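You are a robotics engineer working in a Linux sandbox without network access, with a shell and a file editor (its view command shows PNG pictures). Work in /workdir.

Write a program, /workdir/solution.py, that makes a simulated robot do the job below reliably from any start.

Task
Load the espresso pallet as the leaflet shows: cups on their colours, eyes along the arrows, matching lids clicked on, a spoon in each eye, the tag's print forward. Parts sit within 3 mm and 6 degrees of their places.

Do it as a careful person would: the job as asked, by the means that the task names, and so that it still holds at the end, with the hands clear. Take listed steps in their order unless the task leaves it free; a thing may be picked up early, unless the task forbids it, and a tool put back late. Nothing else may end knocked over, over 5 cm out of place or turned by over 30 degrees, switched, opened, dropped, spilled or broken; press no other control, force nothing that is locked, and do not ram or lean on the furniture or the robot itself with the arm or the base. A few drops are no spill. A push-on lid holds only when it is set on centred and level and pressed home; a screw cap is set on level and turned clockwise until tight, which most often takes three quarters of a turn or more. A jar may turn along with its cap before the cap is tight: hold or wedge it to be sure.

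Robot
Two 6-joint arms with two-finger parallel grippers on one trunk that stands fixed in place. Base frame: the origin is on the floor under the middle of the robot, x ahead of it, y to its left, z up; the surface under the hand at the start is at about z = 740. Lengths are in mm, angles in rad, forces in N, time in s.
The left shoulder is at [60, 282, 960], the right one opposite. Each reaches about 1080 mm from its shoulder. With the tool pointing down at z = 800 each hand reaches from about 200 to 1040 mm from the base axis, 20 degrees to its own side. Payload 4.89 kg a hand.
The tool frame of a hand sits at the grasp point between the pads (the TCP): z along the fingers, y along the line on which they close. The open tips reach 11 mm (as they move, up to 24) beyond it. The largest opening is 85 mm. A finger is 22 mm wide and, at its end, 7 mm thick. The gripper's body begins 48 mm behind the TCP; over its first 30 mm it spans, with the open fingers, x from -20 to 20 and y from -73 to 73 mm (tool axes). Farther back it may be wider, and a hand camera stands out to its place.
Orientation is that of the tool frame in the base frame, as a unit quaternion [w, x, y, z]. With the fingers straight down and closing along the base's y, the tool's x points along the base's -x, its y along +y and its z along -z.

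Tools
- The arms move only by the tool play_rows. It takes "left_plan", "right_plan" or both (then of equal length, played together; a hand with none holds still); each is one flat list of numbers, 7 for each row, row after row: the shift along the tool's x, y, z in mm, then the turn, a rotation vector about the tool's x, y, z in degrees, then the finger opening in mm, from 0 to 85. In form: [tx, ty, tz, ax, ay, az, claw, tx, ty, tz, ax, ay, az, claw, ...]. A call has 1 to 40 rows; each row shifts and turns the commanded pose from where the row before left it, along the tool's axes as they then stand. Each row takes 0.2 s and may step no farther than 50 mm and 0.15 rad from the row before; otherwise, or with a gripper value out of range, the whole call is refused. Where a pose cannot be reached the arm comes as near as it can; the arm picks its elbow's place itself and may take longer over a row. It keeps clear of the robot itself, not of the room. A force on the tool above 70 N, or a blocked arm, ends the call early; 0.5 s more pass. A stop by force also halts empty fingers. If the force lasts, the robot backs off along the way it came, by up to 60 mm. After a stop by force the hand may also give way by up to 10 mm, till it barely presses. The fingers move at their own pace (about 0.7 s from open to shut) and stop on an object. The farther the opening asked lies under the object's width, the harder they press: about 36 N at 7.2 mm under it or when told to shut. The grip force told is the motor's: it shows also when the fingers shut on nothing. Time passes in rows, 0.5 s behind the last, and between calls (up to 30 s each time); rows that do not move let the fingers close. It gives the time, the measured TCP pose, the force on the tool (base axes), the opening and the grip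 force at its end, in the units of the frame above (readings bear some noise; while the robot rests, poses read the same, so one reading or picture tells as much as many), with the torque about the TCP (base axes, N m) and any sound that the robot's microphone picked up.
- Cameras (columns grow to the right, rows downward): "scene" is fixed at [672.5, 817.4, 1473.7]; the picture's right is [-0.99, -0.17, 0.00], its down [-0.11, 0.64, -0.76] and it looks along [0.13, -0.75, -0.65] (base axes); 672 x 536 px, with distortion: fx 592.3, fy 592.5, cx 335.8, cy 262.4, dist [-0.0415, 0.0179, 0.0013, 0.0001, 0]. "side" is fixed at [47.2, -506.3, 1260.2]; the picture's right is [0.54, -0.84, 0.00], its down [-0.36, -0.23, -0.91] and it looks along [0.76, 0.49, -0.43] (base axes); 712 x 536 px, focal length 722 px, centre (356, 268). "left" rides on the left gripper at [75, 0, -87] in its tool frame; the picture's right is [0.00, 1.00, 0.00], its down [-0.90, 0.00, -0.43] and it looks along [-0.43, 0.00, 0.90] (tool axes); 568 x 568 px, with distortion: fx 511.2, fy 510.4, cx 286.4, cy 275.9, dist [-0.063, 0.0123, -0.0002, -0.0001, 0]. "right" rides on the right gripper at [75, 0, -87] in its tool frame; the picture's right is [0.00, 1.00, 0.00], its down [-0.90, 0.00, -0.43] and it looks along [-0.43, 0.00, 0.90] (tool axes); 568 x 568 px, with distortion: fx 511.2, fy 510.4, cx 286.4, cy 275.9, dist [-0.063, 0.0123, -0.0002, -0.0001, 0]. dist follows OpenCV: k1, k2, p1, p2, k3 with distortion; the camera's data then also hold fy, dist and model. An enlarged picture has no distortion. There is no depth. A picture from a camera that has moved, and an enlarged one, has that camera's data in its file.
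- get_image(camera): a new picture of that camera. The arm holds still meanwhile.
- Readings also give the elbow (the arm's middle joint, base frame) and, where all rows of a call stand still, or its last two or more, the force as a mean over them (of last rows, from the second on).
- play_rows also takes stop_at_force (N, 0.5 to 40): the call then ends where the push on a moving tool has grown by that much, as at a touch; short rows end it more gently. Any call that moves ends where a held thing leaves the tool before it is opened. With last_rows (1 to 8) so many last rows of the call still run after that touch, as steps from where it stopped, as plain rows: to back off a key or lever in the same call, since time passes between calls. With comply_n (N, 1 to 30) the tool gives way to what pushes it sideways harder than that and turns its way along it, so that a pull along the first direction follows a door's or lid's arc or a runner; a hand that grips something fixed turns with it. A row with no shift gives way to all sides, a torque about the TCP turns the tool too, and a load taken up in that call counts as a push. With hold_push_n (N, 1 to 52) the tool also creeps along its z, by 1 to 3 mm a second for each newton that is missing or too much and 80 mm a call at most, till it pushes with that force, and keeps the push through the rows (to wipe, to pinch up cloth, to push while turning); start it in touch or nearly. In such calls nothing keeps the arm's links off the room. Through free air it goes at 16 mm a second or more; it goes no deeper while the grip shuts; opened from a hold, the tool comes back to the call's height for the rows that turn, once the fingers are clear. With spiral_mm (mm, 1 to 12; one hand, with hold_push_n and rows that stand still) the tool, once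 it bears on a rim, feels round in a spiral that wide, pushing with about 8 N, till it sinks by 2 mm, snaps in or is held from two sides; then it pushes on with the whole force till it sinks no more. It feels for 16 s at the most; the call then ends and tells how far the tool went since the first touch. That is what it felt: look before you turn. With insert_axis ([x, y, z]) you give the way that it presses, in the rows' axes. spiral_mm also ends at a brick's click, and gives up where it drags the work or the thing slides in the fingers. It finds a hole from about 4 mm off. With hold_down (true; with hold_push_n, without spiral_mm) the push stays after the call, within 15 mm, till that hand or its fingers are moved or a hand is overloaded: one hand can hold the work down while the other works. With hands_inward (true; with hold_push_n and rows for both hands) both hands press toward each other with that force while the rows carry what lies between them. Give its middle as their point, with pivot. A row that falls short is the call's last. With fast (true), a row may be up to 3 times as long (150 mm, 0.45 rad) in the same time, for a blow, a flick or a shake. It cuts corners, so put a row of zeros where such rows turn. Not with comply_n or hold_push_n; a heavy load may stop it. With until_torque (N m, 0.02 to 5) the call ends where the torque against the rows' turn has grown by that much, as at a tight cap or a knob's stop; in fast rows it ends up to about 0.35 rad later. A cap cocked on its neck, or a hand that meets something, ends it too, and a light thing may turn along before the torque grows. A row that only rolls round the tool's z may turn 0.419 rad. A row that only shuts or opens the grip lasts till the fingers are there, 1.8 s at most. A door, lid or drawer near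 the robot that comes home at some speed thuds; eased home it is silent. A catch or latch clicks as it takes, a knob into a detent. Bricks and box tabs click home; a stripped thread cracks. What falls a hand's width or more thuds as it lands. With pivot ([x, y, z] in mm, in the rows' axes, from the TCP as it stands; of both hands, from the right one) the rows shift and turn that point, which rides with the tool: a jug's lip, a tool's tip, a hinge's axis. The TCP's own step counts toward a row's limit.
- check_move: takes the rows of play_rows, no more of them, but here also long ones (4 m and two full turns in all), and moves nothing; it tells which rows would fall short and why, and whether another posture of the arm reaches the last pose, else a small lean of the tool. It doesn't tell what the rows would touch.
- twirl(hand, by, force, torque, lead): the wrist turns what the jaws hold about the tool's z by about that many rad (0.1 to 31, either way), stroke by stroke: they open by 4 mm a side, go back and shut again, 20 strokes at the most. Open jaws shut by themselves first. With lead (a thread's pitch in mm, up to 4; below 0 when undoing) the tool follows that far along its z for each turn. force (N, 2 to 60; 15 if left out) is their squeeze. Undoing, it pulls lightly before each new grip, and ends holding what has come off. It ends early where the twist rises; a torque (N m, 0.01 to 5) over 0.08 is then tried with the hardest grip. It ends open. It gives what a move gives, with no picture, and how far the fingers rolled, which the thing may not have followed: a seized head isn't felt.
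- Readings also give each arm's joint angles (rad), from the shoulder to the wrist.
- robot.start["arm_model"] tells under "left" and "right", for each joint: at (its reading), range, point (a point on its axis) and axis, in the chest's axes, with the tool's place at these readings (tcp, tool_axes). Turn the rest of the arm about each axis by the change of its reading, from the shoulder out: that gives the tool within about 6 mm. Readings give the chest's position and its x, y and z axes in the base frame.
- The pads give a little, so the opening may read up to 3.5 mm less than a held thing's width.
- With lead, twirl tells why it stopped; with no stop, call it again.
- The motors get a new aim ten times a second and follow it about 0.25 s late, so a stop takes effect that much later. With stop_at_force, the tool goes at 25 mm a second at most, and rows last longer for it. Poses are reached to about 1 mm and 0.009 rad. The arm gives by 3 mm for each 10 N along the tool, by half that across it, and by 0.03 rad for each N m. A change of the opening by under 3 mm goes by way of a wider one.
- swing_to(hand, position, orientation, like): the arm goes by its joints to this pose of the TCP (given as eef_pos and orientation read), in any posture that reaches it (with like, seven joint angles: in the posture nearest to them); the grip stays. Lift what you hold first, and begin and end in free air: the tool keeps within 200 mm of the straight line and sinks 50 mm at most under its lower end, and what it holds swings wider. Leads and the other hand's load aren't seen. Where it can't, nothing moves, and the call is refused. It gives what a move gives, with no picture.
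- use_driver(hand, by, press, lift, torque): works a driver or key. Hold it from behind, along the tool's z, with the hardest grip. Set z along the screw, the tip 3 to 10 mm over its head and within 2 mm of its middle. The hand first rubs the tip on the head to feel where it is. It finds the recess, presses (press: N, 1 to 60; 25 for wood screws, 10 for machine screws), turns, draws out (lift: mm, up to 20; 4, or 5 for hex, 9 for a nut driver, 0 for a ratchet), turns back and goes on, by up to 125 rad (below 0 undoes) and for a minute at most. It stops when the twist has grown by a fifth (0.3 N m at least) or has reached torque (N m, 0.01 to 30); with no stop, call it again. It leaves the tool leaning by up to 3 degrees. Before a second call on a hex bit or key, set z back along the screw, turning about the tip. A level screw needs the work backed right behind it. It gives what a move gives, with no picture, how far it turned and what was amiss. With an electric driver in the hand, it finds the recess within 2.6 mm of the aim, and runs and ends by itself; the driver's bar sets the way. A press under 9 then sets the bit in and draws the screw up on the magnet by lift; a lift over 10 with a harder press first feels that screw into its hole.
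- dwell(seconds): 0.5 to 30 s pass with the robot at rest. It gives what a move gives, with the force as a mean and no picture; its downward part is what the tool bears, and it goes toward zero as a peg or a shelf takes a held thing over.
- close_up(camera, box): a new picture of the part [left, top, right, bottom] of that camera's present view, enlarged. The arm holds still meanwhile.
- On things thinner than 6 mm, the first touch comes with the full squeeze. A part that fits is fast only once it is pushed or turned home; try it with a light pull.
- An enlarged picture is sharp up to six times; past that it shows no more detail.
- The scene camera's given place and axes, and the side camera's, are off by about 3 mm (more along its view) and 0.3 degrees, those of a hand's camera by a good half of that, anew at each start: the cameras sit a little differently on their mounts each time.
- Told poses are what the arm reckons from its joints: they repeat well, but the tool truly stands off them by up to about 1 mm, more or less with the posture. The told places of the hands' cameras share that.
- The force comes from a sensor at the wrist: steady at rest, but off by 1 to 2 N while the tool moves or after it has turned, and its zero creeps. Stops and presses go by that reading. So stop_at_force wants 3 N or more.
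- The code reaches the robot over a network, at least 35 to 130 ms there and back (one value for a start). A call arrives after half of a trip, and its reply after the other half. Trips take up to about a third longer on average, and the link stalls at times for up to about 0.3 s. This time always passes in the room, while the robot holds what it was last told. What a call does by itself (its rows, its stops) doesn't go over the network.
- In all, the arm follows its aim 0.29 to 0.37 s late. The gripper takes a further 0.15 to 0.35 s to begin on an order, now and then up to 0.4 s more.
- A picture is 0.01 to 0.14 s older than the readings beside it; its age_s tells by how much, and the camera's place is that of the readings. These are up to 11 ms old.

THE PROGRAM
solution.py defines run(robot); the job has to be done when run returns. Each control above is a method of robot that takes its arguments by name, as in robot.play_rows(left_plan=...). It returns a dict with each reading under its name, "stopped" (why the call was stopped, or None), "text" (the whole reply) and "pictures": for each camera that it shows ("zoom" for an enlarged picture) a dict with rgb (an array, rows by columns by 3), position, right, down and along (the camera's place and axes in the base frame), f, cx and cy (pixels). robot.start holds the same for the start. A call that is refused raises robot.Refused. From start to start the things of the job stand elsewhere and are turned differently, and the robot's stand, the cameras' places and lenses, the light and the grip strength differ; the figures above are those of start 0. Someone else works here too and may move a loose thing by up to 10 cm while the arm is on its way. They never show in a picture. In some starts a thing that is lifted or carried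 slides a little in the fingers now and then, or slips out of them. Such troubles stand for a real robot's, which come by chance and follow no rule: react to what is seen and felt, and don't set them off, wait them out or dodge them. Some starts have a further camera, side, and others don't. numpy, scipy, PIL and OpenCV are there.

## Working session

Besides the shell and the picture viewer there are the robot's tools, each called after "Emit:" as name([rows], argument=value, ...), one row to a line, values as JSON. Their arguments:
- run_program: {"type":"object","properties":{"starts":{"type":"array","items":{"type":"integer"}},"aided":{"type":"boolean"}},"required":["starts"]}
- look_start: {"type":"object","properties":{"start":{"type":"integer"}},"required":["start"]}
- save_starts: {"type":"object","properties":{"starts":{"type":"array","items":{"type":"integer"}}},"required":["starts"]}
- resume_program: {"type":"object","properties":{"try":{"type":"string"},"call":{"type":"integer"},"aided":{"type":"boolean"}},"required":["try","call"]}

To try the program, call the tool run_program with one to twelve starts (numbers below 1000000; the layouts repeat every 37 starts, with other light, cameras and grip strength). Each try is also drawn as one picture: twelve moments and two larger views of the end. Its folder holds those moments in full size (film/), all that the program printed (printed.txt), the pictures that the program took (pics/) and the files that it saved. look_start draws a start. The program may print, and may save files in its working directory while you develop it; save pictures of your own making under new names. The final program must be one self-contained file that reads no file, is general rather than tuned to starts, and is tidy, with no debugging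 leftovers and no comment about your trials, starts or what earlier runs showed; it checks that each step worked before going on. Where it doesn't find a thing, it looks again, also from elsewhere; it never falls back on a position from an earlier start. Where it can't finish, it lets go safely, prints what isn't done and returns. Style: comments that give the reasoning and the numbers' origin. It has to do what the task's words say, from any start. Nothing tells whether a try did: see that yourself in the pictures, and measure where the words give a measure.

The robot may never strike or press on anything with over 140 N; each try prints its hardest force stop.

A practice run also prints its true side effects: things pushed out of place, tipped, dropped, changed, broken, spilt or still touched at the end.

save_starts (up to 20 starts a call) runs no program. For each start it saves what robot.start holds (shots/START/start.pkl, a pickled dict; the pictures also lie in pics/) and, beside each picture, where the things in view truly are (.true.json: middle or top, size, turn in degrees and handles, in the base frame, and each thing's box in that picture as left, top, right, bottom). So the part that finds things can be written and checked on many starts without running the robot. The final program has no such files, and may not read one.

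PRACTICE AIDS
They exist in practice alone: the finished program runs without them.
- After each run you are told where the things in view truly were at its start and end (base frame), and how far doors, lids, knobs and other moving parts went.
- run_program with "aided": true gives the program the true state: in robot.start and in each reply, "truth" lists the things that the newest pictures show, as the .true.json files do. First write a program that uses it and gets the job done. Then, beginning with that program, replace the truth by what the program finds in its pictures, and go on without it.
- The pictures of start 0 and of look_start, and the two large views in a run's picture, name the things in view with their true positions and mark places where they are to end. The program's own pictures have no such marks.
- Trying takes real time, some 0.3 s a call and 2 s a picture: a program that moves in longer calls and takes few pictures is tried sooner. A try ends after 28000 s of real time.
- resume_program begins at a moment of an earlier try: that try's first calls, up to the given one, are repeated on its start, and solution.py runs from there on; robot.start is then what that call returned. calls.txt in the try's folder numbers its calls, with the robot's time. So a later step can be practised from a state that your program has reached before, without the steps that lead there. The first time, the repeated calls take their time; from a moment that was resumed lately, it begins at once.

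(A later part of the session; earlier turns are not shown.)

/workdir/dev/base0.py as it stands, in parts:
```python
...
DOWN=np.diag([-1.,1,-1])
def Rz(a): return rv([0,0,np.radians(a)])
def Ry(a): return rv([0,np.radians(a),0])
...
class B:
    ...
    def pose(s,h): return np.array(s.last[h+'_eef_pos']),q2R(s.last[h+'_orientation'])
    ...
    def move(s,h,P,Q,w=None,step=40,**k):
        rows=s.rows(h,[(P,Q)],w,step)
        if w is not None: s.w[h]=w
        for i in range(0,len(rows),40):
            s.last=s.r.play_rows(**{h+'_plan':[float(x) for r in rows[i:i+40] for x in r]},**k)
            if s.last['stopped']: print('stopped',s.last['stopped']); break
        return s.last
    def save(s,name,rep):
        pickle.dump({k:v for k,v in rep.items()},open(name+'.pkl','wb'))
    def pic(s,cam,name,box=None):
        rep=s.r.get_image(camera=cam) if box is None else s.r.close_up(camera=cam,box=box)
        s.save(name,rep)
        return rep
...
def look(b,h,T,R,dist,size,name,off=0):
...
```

Emit:
run_program(starts=[0], aided=true)

```text
start 0: the program ran to its end; ended at 92 s after 67 calls; force stops 0; side effects: none; picture: runs/004_start0/film.png
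truly, at the start (base frame, mm): espresso cup middle [797.0, 398.0, 771.0], turned -79.0 degrees; tasting spoon middle [715.0, -115.0, 787.0], turned -90.0 degrees; espresso cup middle [597.0, 159.0, 754.0], turned 127.0 degrees; tasting spoon middle [715.0, -165.0, 787.0], turned -90.0 degrees; espresso cup middle [988.0, 308.0, 771.0], turned 163.0 degrees; tasting spoon middle [715.0, -215.0, 787.0], turned -90.0 degrees; espresso cup middle [884.0, 241.0, 779.0], turned 136.0 degrees; tasting spoon middle [715.0, -265.0, 787.0], turned -90.0 degrees; batch tag middle [700.0, 235.0, 766.0], turned -90.0 degrees; espresso lid middle [635.0, -303.0, 751.0], turned 93.0 degrees; espresso lid middle [891.0, -281.0, 755.0], turned -3.0 degrees; espresso lid middle [1019.0, -282.0, 747.0], turned -57.0 degrees; espresso lid middle [649.0, -43.0, 753.0], turned 170.0 degrees; espresso pallet middle [815.0, 15.0, 765.0], turned -90.0 degrees; cup set board middle [800.0, 15.0, 768.0], turned -90.0 degrees
truly, at the end (base frame, mm): espresso cup middle [797.0, 398.0, 771.0], turned -79.0 degrees; tasting spoon middle [715.0, -115.0, 787.0], turned -90.0 degrees; espresso cup middle [597.0, 159.0, 754.0], turned 127.0 degrees; tasting spoon middle [715.0, -165.0, 787.0], turned -90.0 degrees; espresso cup middle [988.0, 308.0, 771.0], turned 163.0 degrees; tasting spoon middle [715.0, -215.0, 787.0], turned -90.0 degrees; espresso cup middle [884.0, 241.0, 779.0], turned 136.0 degrees; tasting spoon middle [715.0, -265.0, 787.0], turned -90.0 degrees; batch tag middle [700.0, 235.0, 766.0], turned -90.0 degrees; espresso lid middle [635.0, -303.0, 751.0], turned 93.0 degrees; espresso lid middle [891.0, -281.0, 755.0], turned -3.0 degrees; espresso lid middle [1019.0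, -282.0, 747.0], turned -57.0 degrees; espresso lid middle [649.0, -43.0, 753.0], turned 170.0 degrees; espresso pallet middle [815.0, 15.0, 765.0], turned -90.0 degrees; cup set board middle [800.0, 15.0, 768.0], turned -90.0 degrees; cup pallet leaflet middle [1114.0, 30.0, 873.0], turned -98.0 degrees
pal_a short [799.8  15.3 946.2] [827.15410284  15.         966.2785607 ]
```

```bash
cd /workdir; cat > t_pk.py <<'E'
import pickle,sys
from PIL import Image,ImageDraw
def load(f):
    d=pickle.load(open(f,'rb')); return list(d['pictures'].values())[0]
if __name__=='__main__':
    out,cols,size,rot,run=sys.argv[1],int(sys.argv[2]),int(sys.argv[3]),int(sys.argv[4]),sys.argv[5]
    names=sys.argv[6:]
    rows=(len(names)+cols-1)//cols
    M=Image.new('RGB',(size*cols,size*rows))
    for k,n in enumerate(names):
        i=Image.fromarray(load(f'runs/{run}/{n}.pkl')['rgb'])
        if rot: i=i.rotate(rot)
        s=size/max(i.size); i=i.resize((int(i.width*s),int(i.height*s)),Image.LANCZOS)
        M.paste(i,((k%cols)*size,(k//cols)*size)); ImageDraw.Draw(M).text(((k%cols)*size+3,(k//cols)*size+3),n,fill=(255,0,255))
    M.save(out)
E
python3 t_pk.py v/a.png 2 700 180 004_start0 leaf1 leaf2; python3 t_pk.py v/b.png 3 568 0 004_start0 cup_a cup_b cup_c cup_d eye_a eye_b tag_a tag_b tag_c
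```

```text
(no output)
```

View /workdir/v/a.png

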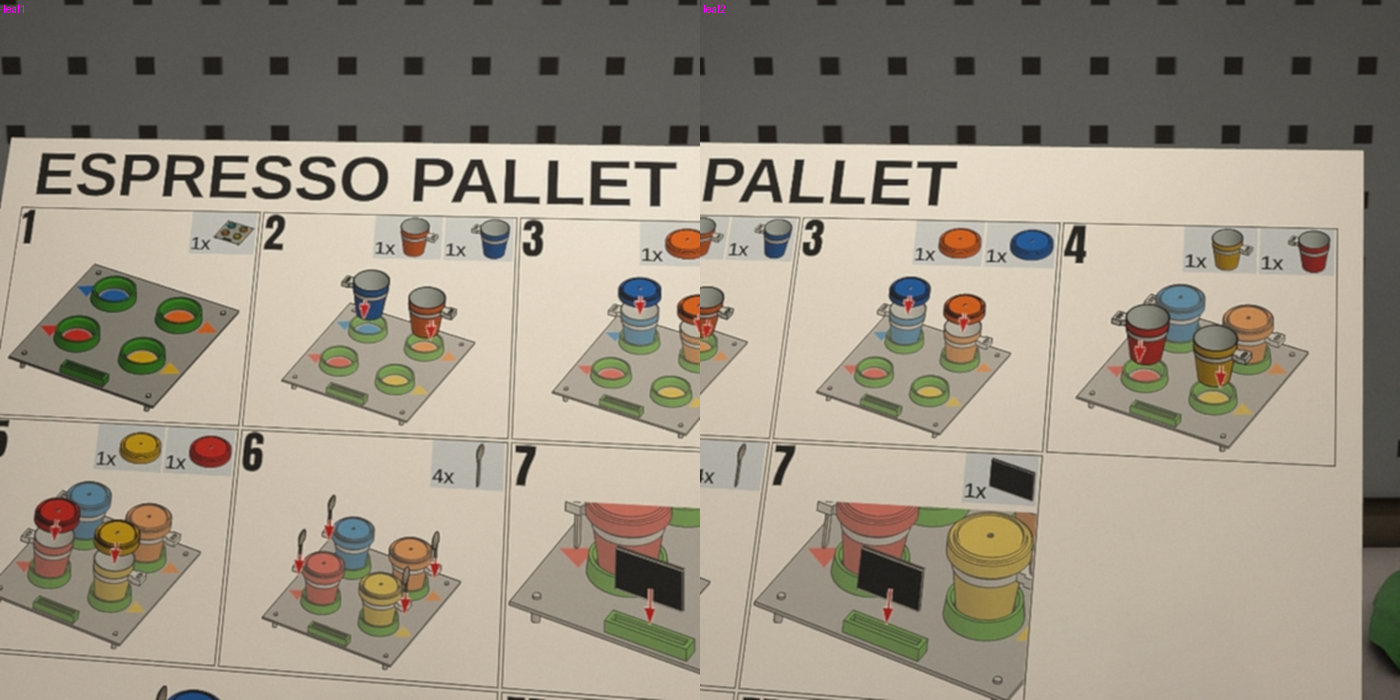

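View /workdir/v/b.png

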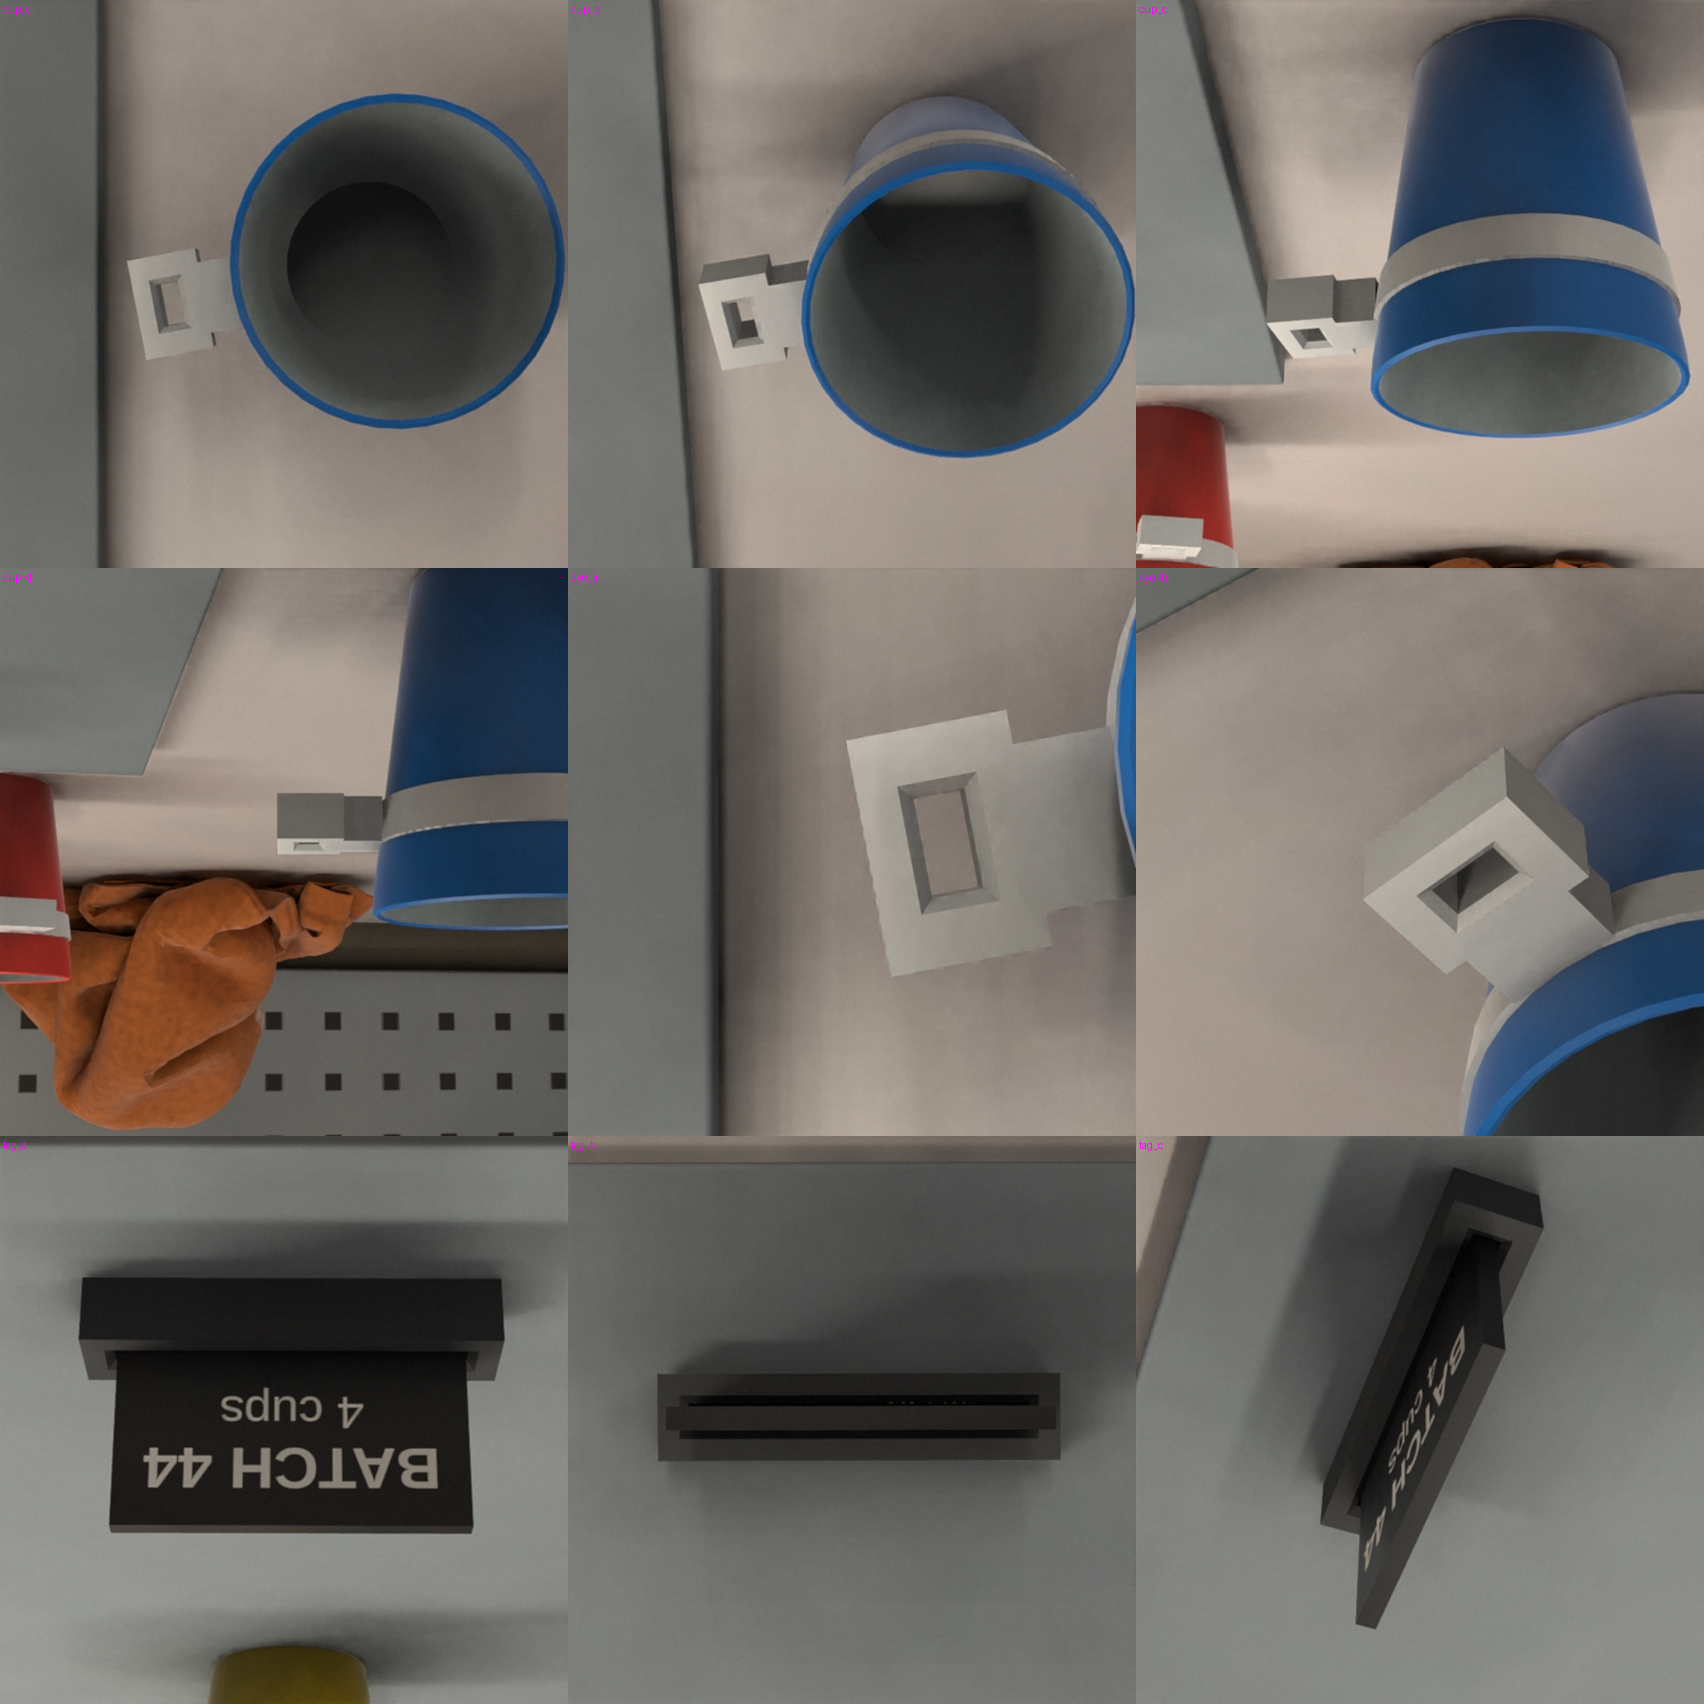

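```bash
cd /workdir; python3 t_pk.py v/a.png 3 568 0 004_start0 slot_a slot_b pal_b sp_a sp_b sp_c lid_a lid_b lid_c; python3 t_pk.py v/b.png 3 568 0 004_start0 grip_a grip_b grip_c grip_d closed w55
```

```text
(no output)
```

View /workdir/v/a.png

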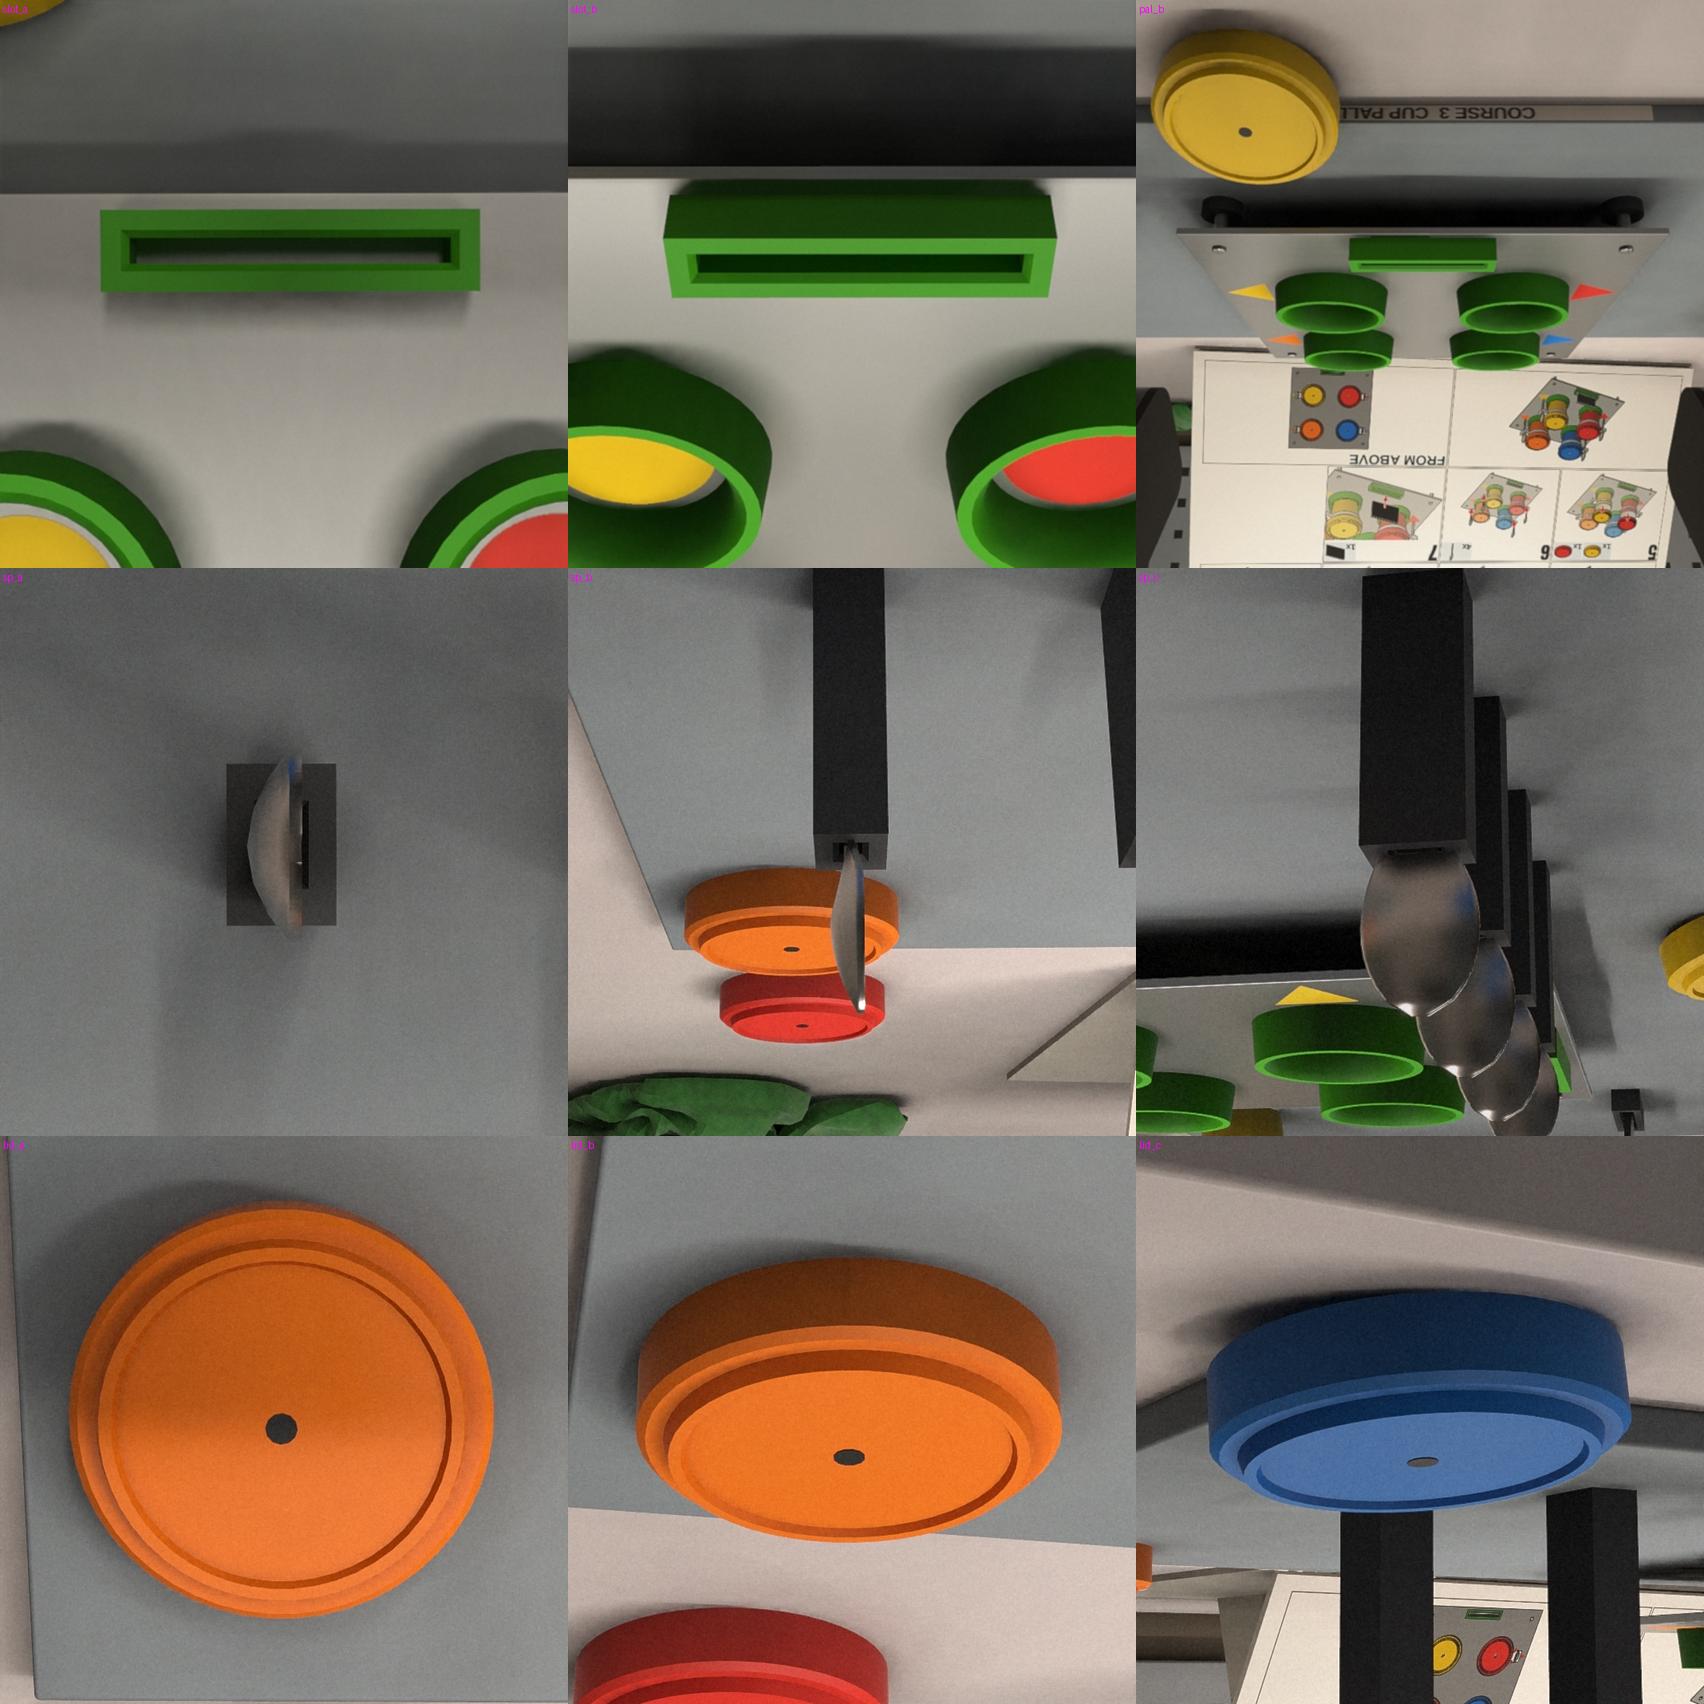

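View /workdir/v/b.png

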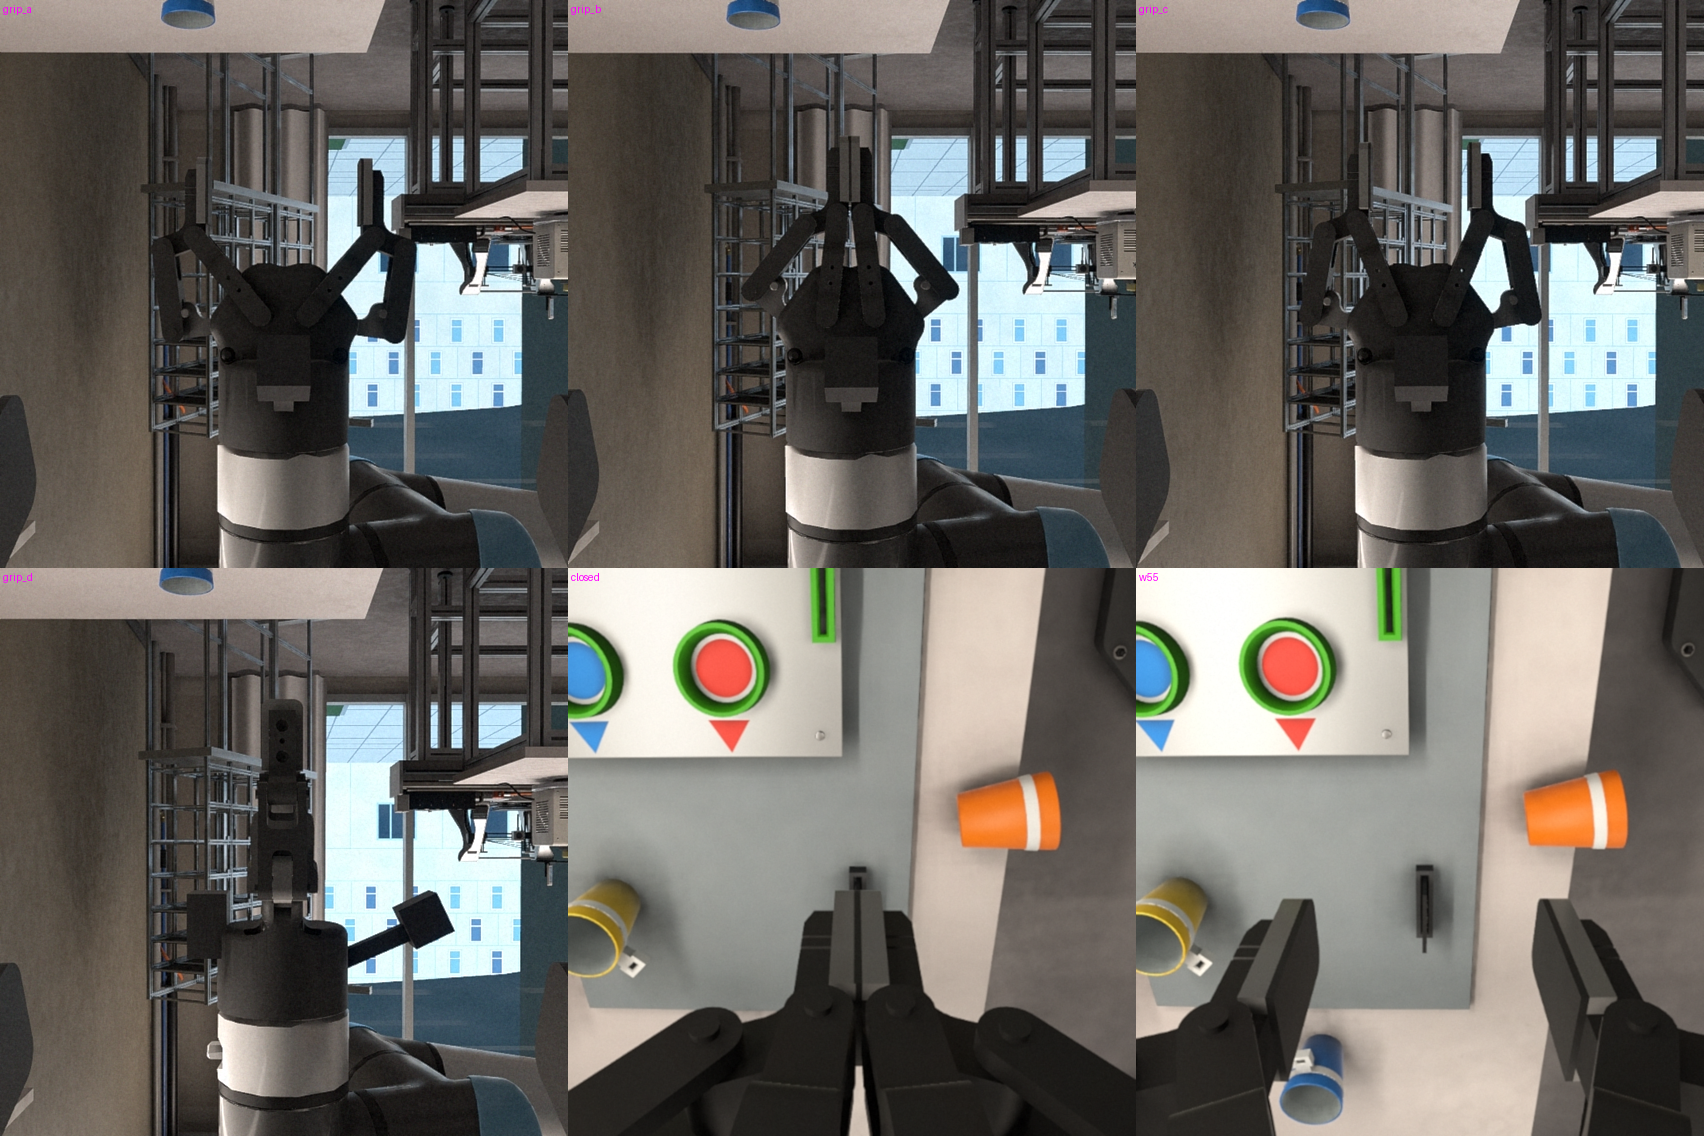

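```bash
cd /workdir; cat > t_geo.py <<'E'
import numpy as np,cv2,pickle
from t_pk import load
def ray(c,u):
    x=(u[0]-c['cx'])/c['f']; y=(u[1]-c['cy'])/c.get('fy',c['f'])
    if 'dist' in c:
        x,y=cv2.undistortPoints(np.array([[[x,y]]]),np.eye(3),np.array(c['dist']))[0,0]
    d=c['along']+x*c['right']+y*c['down']; return d/np.linalg.norm(d)
def onz(c,u,z):
    d=ray(c,u); return c['position']+d*(z-c['position'][2])/d[2]
def on(c,u,ax,z):
    d=ray(c,u); return c['position']+d*(z-c['position'][ax])/d[ax]
def onp(c,u,p,n):
    d=ray(c,u); return c['position']+d*((p-c['position'])@n)/(d@n)
def tri(*a):
    A=0;b=0
    for c,u in a:
        d=ray(c,u); M=np.eye(3)-np.outer(d,d); A=A+M; b=b+M@c['position']
    p=np.linalg.solve(A,b)
    return np.round(p,1), round(max(np.linalg.norm(np.cross(p-c['position'],ray(c,u))) for c,u in a),2)
L=lambda n,r='004_start0': load(f'runs/{r}/{n}.pkl')
E
cat > t_m1.py <<'E'
from t_geo import *
np.set_printoptions(precision=1,suppress=True)
sa,sb,pb=L('slot_a'),L('slot_b'),L('pal_b'); pal=L('pal','003_start0'); pz=L('palz','003_start0')
print('slot outer corners',tri((sa,(101,210)),(sb,(664-568,238))),tri((sa,(480,209)),(sb,(1057-568,238))),tri((sa,(101,291)),(sb,(672-568,297))),tri((sa,(480,291)),(sb,(1049-568,297))))
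print('slot chamfer',tri((sa,(122,231)),(sb,(687-568,254))),tri((sa,(460,270)),(sb,(1029-568,283))))
print('slot inner',onz(sa,(130,238),777),onz(sa,(451,263),777))
print('plate corners',tri((pal,(79,95)),(pb,(1177-1136,233))),tri((pal,(499,95)),(pb,(1669-1136,233))))
print('arrow tips',tri((pal,(104,235)),(pb,(1227-1136,292))),tri((pal,(472,235)),(pb,(1615-1136,292))))
for u in [(202,234),(374,234),(211,375),(363,375),(104,235),(472,235),(127,374),(447,374),(142,211),(146,258),(79,95),(499,95),(133,436),(442,436)]: print(u,onz(pal,u,766))
for u in [(599,205),(799,210),(703,121),(708,304),(609,207),(789,212),(703,132),(708,297),(645,196),(768,200),(635,196),(779,200)]:
    print(u,onz(pz,(u[0]-568,u[1]),782),onz(pz,(u[0]-568,u[1]),766))
print('cup')
ca,cb,cc,cd,ea,eb=[L(n) for n in ['cup_a','cup_b','cup_c','cup_d','eye_a','eye_b']]
print('eye corners',tri((ca,(127,261)),(cb,(699-568,282)),(cc,(1267-1136,322))),tri((ca,(147,360)),(cb,(722-568,370)),(cc,(1293-1136,359))))
for u in [(231,262),(564,262),(397,94),(397,429),(239,262),(557,262)]: print('rim',u,onz(ca,u,802))
for u in [(847,741),(892,976),(1007,710),(1053,946),(1013,744),(1047,909),(897,788),(922,914),(977,772),(1000,899),(914,796),(933,897),(966,787),(984,887)]: print('eye',u,onz(ea,(u[0]-568,u[1]-568),790))
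n=np.array([np.cos(np.radians(11)),np.sin(np.radians(11)),0]); ax=np.array([795.3,406.8,740])
for u in [(277,793),(277,838),(344,794),(344,838)]: print('eye side',onp(cd,(u[0],u[1]-568),ax-8.5*n,n))
for u in [(376,910),(386,806),(384,832),(410,580)]: print('profile',onp(cd,(u[0],u[1]-568),ax,n))
for u in [(1415,70),(1617,66),(1371,385),(1690,375)]: print('profile c',onz(cc,(u[0]-1136,u[1]),740),onz(cc,(u[0]-1136,u[1]),802))
print('spoon')
a,b,c=L('sp_a'),L('sp_b'),L('sp_c')
for u in [(227,764),(336,925),(253,800),(309,888)]: print('holder',onz(a,(u[0],u[1]-568),796))
for u in [(247,845),(301,845),(290,756),(292,941)]: print('bowl',onz(a,(u[0],u[1]-568),809))
for u in [(861,1012),(831,925),(865,925),(850,845),(814,834),(888,834)]: print('bowl b',on(b,(u[0]-568,u[1]-568),0,715))
for u in [(1362,930),(1480,920),(1420,1016),(1385,857),(1452,852)]: print('bowl c',on(c,(u[0]-1136,u[1]-568),1,-265))
print('tag')
a,b,c=L('tag_a'),L('tag_b'),L('tag_c')
print(tri((a,(79,1340-1136)),(b,(658-568,1374-1136))),tri((a,(505,1341-1136)),(b,(1060-568,1374-1136))),tri((a,(89,1380-1136)),(b,(658-568,1460-1136))),tri((a,(109,1525-1136)),(b,(666-568,1406-1136))),tri((a,(473,1533-1136)),(b,(1056-568,1430-1136))))
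print('lid')
a,b=L('lid_a'),L('lid_b')
print(tri((a,(281,1429-1136)),(b,(849-568,1457-1136))))
for u in [(69,1415),(493,1415),(77,1415),(486,1415),(98,1422),(465,1422),(112,1422),(452,1422),(266,1429),(297,1429)]: print(u,onz(a,(u[0],u[1]-1136),758),onz(a,(u[0],u[1]-1136),762))
for u in [(850,1258),(850,1326),(850,1336),(850,1349),(850,1371)]: print(u,on(b,(u[0]-568,u[1]-1136),0,891-30.5*.98),on(b,(u[0]-568,u[1]-1136),0,891-26*.98))
print('grip')
g=L('grip_a')
for nm,pts,ox,oy in [('grip_a',[(197,159),(209,159),(358,159),(372,159),(384,175),(385,225),(417,243),(403,343),(357,320),(350,400),(350,500),(320,265),(362,225)],0,0),('grip_b',[(840,136),(860,136),(872,150),(873,200),(897,218),(959,292),(925,320)],568,0),('grip_c',[(1468,143),(1481,143),(1493,158),(1494,208),(1524,222),(1541,320)],1136,0),('grip_d',[(263,700),(303,700),(306,775),(314,800),(318,890),(346,930),(348,1000),(394,905),(432,891),(454,927),(415,947),(188,892),(188,955),(222,930)],0,568)]:
    g=L(nm)
    print(nm,[tuple((on(g,(u[0]-ox,u[1]-oy),1,100)-[700,100,1000])[[0,2]].round(1).tolist()) for u in pts])
E
python3 t_m1.py; python3 -c "
import pickle
d=pickle.load(open('/workdir/runs/004_start0/leaf1.pkl','rb')); print(d.keys()); print(d['truth'])"
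```

```text
slot outer corners (array([713.6, -14.2, 776.5]), np.float64(0.22)) (array([713.5,  45.9, 776.6]), np.float64(0.14)) (array([726.5, -14.2, 776.7]), np.float64(0.17)) (array([726.5,  46.1, 776.5]), np.float64(0.25))
slot chamfer (array([717. , -10.9, 776.6]), np.float64(0.15)) (array([723.2,  42.7, 776.7]), np.float64(0.08))
slot inner [718.1  -9.7 777. ] [722.1  41.1 777. ]
plate corners (array([710.3, -83.8, 766.8]), np.float64(0.1)) (array([709.7, 115.2, 766.8]), np.float64(0.39))
arrow tips (array([781. , -81.6, 767.6]), np.float64(0.02)) (array([780.3, 112.1, 767.6]), np.float64(0.09))
(202, 234) [781.  -29.9 766. ]
(374, 234) [780.7  60.6 766. ]
(211, 375) [871.9 -30.7 766. ]
(363, 375) [871.6  61.1 766. ]
(104, 235) [781.6 -82.1 766. ]
(472, 235) [780.9 112.9 766. ]
(127, 374) [871.7 -81.9 766. ]
(447, 374) [871.  112.2 766. ]
(142, 211) [768.3 -60.2 766. ]
(146, 258) [794.8 -61.1 766. ]
(79, 95) [710.4 -84.  766. ]
(499, 95) [709.8 115.1 766. ]
(133, 436) [921.4 -85.  766. ]
(442, 436) [920.6 116.2 766. ]
(599, 205) [777.2 -55.5 782. ] [783.4 -60.2 766. ]
(799, 210) [778.4  -2.7 782. ] [784.7  -3.9 766. ]
(703, 121) [754.3 -26.4 782. ] [759.  -29.2 766. ]
(708, 304) [806.5 -28.7 782. ] [814.7 -31.6 766. ]
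(609, 207) [777.7 -52.9 782. ] [784.  -57.5 766. ]
(789, 212) [779.   -5.3 782. ] [785.4  -6.7 766. ]
(703, 132) [757.1 -26.6 782. ] [762.  -29.4 766. ]
(708, 297) [804.3 -28.5 782. ] [812.4 -31.5 766. ]
(645, 196) [774.6 -43.1 782. ] [780.7 -47.  766. ]
(768, 200) [775.6 -10.8 782. ] [781.8 -12.5 766. ]
(635, 196) [774.6 -45.7 782. ] [780.7 -49.8 766. ]
(779, 200) [775.6  -7.9 782. ] [781.7  -9.4 766. ]
cup
eye corners (array([794.9, 362.5, 789.2]), np.float64(0.24)) (array([811.8, 365.7, 789.5]), np.float64(0.21))
rim (231, 262) [795.4 380.7 802. ]
rim (564, 262) [795.4 433.5 802. ]
rim (397, 94) [768.8 407.  802. ]
rim (397, 429) [821.9 407.  802. ]
rim (239, 262) [795.4 382.  802. ]
rim (557, 262) [795.4 432.4 802. ]
eye (847, 741) [794.9 362.7 790. ]
eye (892, 976) [811.5 365.9 790. ]
eye (1007, 710) [792.7 374.  790. ]
eye (1053, 946) [809.4 377.2 790. ]
eye (1013, 744) [795.1 374.4 790. ]
eye (1047, 909) [806.7 376.8 790. ]
eye (897, 788) [798.2 366.2 790. ]
eye (922, 914) [807.1 368.  790. ]
eye (977, 772) [797.1 371.8 790. ]
eye (1000, 899) [806.  373.5 790. ]
eye (914, 796) [798.8 367.4 790. ]
eye (933, 897) [805.9 368.7 790. ]
eye (966, 787) [798.1 371.1 790. ]
eye (984, 887) [805.2 372.3 790. ]
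eye side [795.2 362.8 781.6]
eye side [795.2 362.8 789.6]
eye side [793.  374.3 781.8]
eye side [793.  374.2 789.6]
profile [800.2 381.8 801.2]
profile [799.8 383.8 782.2]
profile [799.9 383.4 787. ]
profile [798.8 388.7 739.1]
profile c [792.1 388.1 740. ] [698.7 388.3 802. ]
profile c [791.1 425.3 740. ] [698.2 409.1 802. ]
profile c [959.1 374.2 740. ] [792.  380.6 802. ]
profile c [951.9 467.8 740. ] [788.  432.8 802. ]
spoon
holder [ 705.9 -271.6  796. ]
holder [ 722.9 -260.1  796. ]
holder [ 709.7 -268.9  796. ]
holder [ 719. -263.  796.]
bowl [ 714.4 -269.1  809. ]
bowl [ 714.4 -263.9  809. ]
bowl [ 705.7 -265.   809. ]
bowl [ 723.8 -264.7  809. ]
bowl b [ 715.  -263.9  821.7]
bowl b [ 715.  -268.5  807.7]
bowl b [ 715.  -263.2  807.7]
bowl b [ 715.  -265.5  794.3]
bowl b [ 715.  -271.3  792.4]
bowl b [ 715.  -259.4  792.5]
bowl c [ 724.  -265.   807.7]
bowl c [ 705.1 -265.   807. ]
bowl c [ 714.6 -265.   822. ]
bowl c [ 720.4 -265.   795.6]
bowl c [ 709.5 -265.   795.4]
tag
(array([693.2, 205.8, 757.4]), np.float64(0.04)) (array([693.2, 265.8, 757.2]), np.float64(0.12)) (array([706. , 205.8, 757.4]), np.float64(0.08)) (array([698.1, 210.8, 783.4]), np.float64(0.1)) (array([701.2, 261. , 783.1]), np.float64(0.15))
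lid
(array([ 890.5, -281.9,  761.3]), np.float64(0.16))
(69, 1415) [ 889.6 -311.7  758. ] [ 888.5 -311.   762. ]
(493, 1415) [ 889.1 -251.9  758. ] [ 888.  -252.5  762. ]
(77, 1415) [ 889.6 -310.6  758. ] [ 888.5 -309.9  762. ]
(486, 1415) [ 889.1 -252.9  758. ] [ 888.1 -253.5  762. ]
(98, 1422) [ 890.6 -307.6  758. ] [ 889.4 -307.   762. ]
(465, 1422) [ 890.2 -255.8  758. ] [ 889.1 -256.3  762. ]
(112, 1422) [ 890.5 -305.6  758. ] [ 889.4 -305.1  762. ]
(452, 1422) [ 890.2 -257.6  758. ] [ 889.1 -258.1  762. ]
(266, 1429) [ 891.4 -283.9  758. ] [ 890.3 -283.8  762. ]
(297, 1429) [ 891.4 -279.5  758. ] [ 890.2 -279.5  762. ]
(850, 1258) [ 861.1 -286.9  747.8] [ 865.5 -286.1  744.8]
(850, 1326) [ 861.1 -286.9  758.3] [ 865.5 -286.1  755.5]
(850, 1336) [ 861.1 -286.9  759.8] [ 865.5 -286.1  757.1]
(850, 1349) [ 861.1 -286.9  761.8] [ 865.5 -286.1  759.1]
(850, 1371) [ 861.1 -286.9  765.1] [ 865.5 -286.1  762.4]
grip
grip_a [(50.4, -11.7), (43.5, -11.7), (-42.1, -11.8), (-50.1, -11.9), (-57.1, -2.7), (-57.7, 26.0), (-76.1, 36.3), (-68.2, 93.9), (-41.7, 80.7), (-37.8, 126.8), (-37.9, 184.7), (-20.4, 49.0), (-44.5, 26.0)]
grip_b [(6.2, -25.3), (-5.3, -25.4), (-12.2, -17.3), (-12.8, 11.5), (-26.7, 21.9), (-62.5, 64.6), (-42.9, 80.7)]
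grip_c [(-27.5, -21.3), (-35.0, -21.3), (-41.9, -12.7), (-42.6, 16.1), (-59.9, 24.2), (-69.7, 80.6)]
grip_d [(12.0, -26.6), (-11.0, -26.6), (-12.7, 16.3), (-17.3, 30.6), (-19.6, 82.3), (-35.7, 105.3), (-36.9, 145.7), (-63.3, 90.9), (-85.1, 82.9), (-97.8, 103.6), (-75.4, 115.1), (55.1, 83.4), (55.2, 119.7), (35.6, 105.3)]
dict_keys(['stopped', 'text', '1.90 times; it has an f, cx and cy of its own', 'truth', 'pictures'])
[{'name': 'espresso cup', 'centre': [797.0, 398.0, 771.0], 'size': [70.0, 52.0, 62.0], 'yaw': -79.0, 'tilt': 0, 'foot_top_z': [740.0, 802.0]}, {'name': 'tasting spoon', 'centre': [715.0, -115.0, 787.0], 'size': [5.0, 19.0, 70.0], 'yaw': -90.0, 'tilt': 0, 'foot_top_z': [752.0, 822.0]}, {'name': 'espresso cup', 'centre': [597.0, 159.0, 754.0], 'size': [70.0, 52.0, 62.0], 'yaw': 127.0, 'tilt': 83, 'foot_top_z': [710.0, 797.0]}, {'name': 'tasting spoon', 'centre': [715.0, -165.0, 787.0], 'size': [5.0, 19.0, 70.0], 'yaw': -90.0, 'tilt': 0, 'foot_top_z': [752.0, 822.0]}, {'name': 'espresso cup', 'centre': [988.0, 308.0, 771.0], 'size': [70.0, 52.0, 62.0], 'yaw': 163.0, 'tilt': 0, 'foot_top_z': [740.0, 802.0]}, {'name': 'tasting spoon', 'centre': [715.0, -215.0, 787.0], 'size': [5.0, 19.0, 70.0], 'yaw': -90.0, 'tilt': 0, 'foot_top_z': [752.0, 822.0]}, {'name': 'espresso cup', 'centre': [884.0, 241.0, 779.0], 'size': [70.0, 52.0, 62.0], 'yaw': 136.0, 'tilt': 0, 'foot_top_z': [748.0, 810.0]}, {'name': 'tasting spoon', 'centre': [715.0, -265.0, 787.0], 'size': [5.0, 19.0, 70.0], 'yaw': -90.0, 'tilt': 0, 'foot_top_z': [752.0, 822.0]}, {'name': 'batch tag', 'centre': [700.0, 235.0, 766.0], 'size': [50.0, 3.0, 36.0], 'yaw': -90.0, 'tilt': 0, 'foot_top_z': [748.0, 784.0]}, {'name': 'espresso lid', 'centre': [635.0, -303.0, 751.0], 'size': [61.0, 61.0, 14.0], 'yaw': 93.0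, 'tilt': 8, 'foot_top_z': [740.0, 763.0]}, {'name': 'espresso lid', 'centre': [891.0, -281.0, 755.0], 'size': [61.0, 61.0, 14.0], 'yaw': -3.0, 'tilt': 0, 'foot_top_z': [748.0, 762.0]}, {'name': 'espresso lid', 'centre': [1019.0, -282.0, 747.0], 'size': [61.0, 61.0, 14.0], 'yaw': -57.0, 'tilt': 0, 'foot_top_z': [740.0, 754.0]}, {'name': 'espresso lid', 'centre': [649.0, -43.0, 753.0], 'size': [61.0, 61.0, 14.0], 'yaw': 170.0, 'tilt': 12, 'foot_top_z': [739.0, 767.0]}, {'name': 'espresso pallet', 'centre': [815.0, 15.0, 765.0], 'size': [200.0, 210.0, 34.0], 'yaw': -90.0, 'tilt': 0, 'foot_top_z': [748.0, 782.0]}, {'name': 'cup set board', 'centre': [800.0, 15.0, 768.0], 'size': [670.0, 280.0, 56.0], 'yaw': -90.0, 'tilt': 0, 'foot_top_z': [740.0, 796.0]}, {'name': 'cup pallet leaflet', 'centre': [1114.0, 30.0, 873.0], 'size': [420.0, 193.0, 265.0], 'yaw': -98.0, 'tilt': 0, 'foot_top_z': [740.0, 1005.0]}]
```

```bash
cd /workdir; cat >> dev/base0.py <<'E'
def tip(w): return 24.3-56.89+np.sqrt(57.15**2-(w/2-5.4)**2)
def st(b,h,tag=''):
    r=b.last; p,R=b.pose(h)
    extra={k:v for k,v in r.items() if not k.startswith(('left','right','chest')) and k not in ('text','t','pictures','truth','stopped')}
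    print(tag,'t',r['t'],p,np.degrees(Rot.from_matrix(R@DOWN.T).as_rotvec()).round(2),'F',r[h+'_wrist_force'],'T',r[h+'_wrist_torque'],'w',r[h+'_width'],'g',r[h+'_grasp_force'],r['stopped'],extra)
def grip(b,h,w,n=1):
    b.w[h]=w; b.last=b.r.play_rows(**{h+'_plan':[0,0,0,0,0,0,w]*n})
def tr(rep,name):
    print('   ',[(t['centre'],t['yaw'],t['tilt']) for t in rep.get('truth',[]) if name in t['name']])
E
cat dev/base0.py > solution.py; cat >> solution.py <<'E'
def run(robot):
    b=B(robot); h='left'
    look(b,h,[1045,-70,790],Ry(-25)@DOWN,350,110,'leaf3')
    look(b,h,[1055,110,800],Ry(-25)@DOWN,350,130,'leaf4')
    ax=np.array([795.3,406.8,0]); R=Rz(-79)@DOWN
    b.move(h,ax+[0,0,900],R); st(b,h,'above')
    for i in range(2):
        grip(b,h,85); st(b,h,'zero')
    for i in range(2):
        b.move(h,ax+[0,0,900],R); st(b,h,'corr')
    b.move(h,ax+[0,0,805],R,w=70); st(b,h,'down')
    grip(b,h,0); st(b,h,'grip'); print(b.last['text'])
    b.move(h,ax+[0,0,880],R); st(b,h,'lift')
    tr(b.pic(h,'hold_cup'),'cup')
    R=Rz(90)@DOWN
    b.move(h,[800,200,880],Rz(0)@DOWN)
    b.move(h,[870,60,860],R); st(b,h,'over'); print(b.last['left_joint angles'])
    tr(b.pic(h,'over_ring'),'cup')
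    b.move(h,[870,60,845],R); st(b,h,'over')
    b.move(h,[870,60,825],R,step=2,stop_at_force=4); st(b,h,'set'); print(b.last['text'])
    grip(b,h,70); st(b,h,'open')
    b.move(h,[840,60,880],R)
    tr(b.pic(h,'cup_set'),'cup')
    b.move(h,[600,300,1000],DOWN)
    # red lid is far: use the orange one for the blue cup just to feel the click
    h='right'; R=Ry(-20)@DOWN
    c=np.array([891,-281,748+5.5])
    P=c-R@[0,0,tip(60)]
    b.move(h,P+[0,0,80],R,w=75); b.move(h,P,R); st(b,h,'at lid')
    grip(b,h,0); st(b,h,'grip')
    b.move(h,P+[0,0,120],R); tr(b.pic(h,'hold_lid'),'lid')
    P=P-[891,-281,748]+[870,60,829]
    b.move(h,P+[0,0,20],R); st(b,h,'over');print(b.last['right_joint angles'])
    b.move(h,P+[0,0,5],R);b.move(h,P+[0,0,5],R); st(b,h,'over')
    tr(b.pic(h,'over_cup'),'lid')
    b.move(h,P+[0,0,-20],R,step=2,stop_at_force=4); st(b,h,'touch')
    for i in range(12):
        p,Q=b.pose(h)
        b.last=robot.play_rows(right_plan=list(Q.T@[0,0,-1.5])+[0,0,0,0]); st(b,h,'press')
        if b.last['right_wrist_force'][2]>40: break
    print(b.last['text'])
    tr(b.pic(h,'pressed'),'lid')
    grip(b,h,75); st(b,h,'open')
    b.move(h,P+[-30,0,60],R)
    tr(b.pic(h,'lid_on'),'lid')
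    # spoon
    R=DOWN; P=np.array([715,-115.5,804+24.3])
    b.move(h,P+[0,0,60],R,w=25); b.move(h,P,R); b.move(h,P,R); tr(b.pic(h,'at_spoon'),'spoon'); grip(b,h,0); st(b,h,'spoon')
    b.move(h,P+[0,0,70],R,step=15); st(b,h,'lifted')
    tr(b.pic(h,'hold_spoon'),'spoon'); b.pic(h,'hold_spoon_z',[216,200,356,340])
    look(b,'left',[715,-115,860],Rz(-60)@Ry(-50)@DOWN,330,110,'spoon_side')
    b.move('left',[600,300,1000],DOWN)
    P=np.array([870,98,817+52+24.3+4])
    b.move(h,P,R); st(b,h,'over eye'); print(b.last['right_joint angles'])
    b.pic(h,'over_eye')
E
```

```text
(no output)
```

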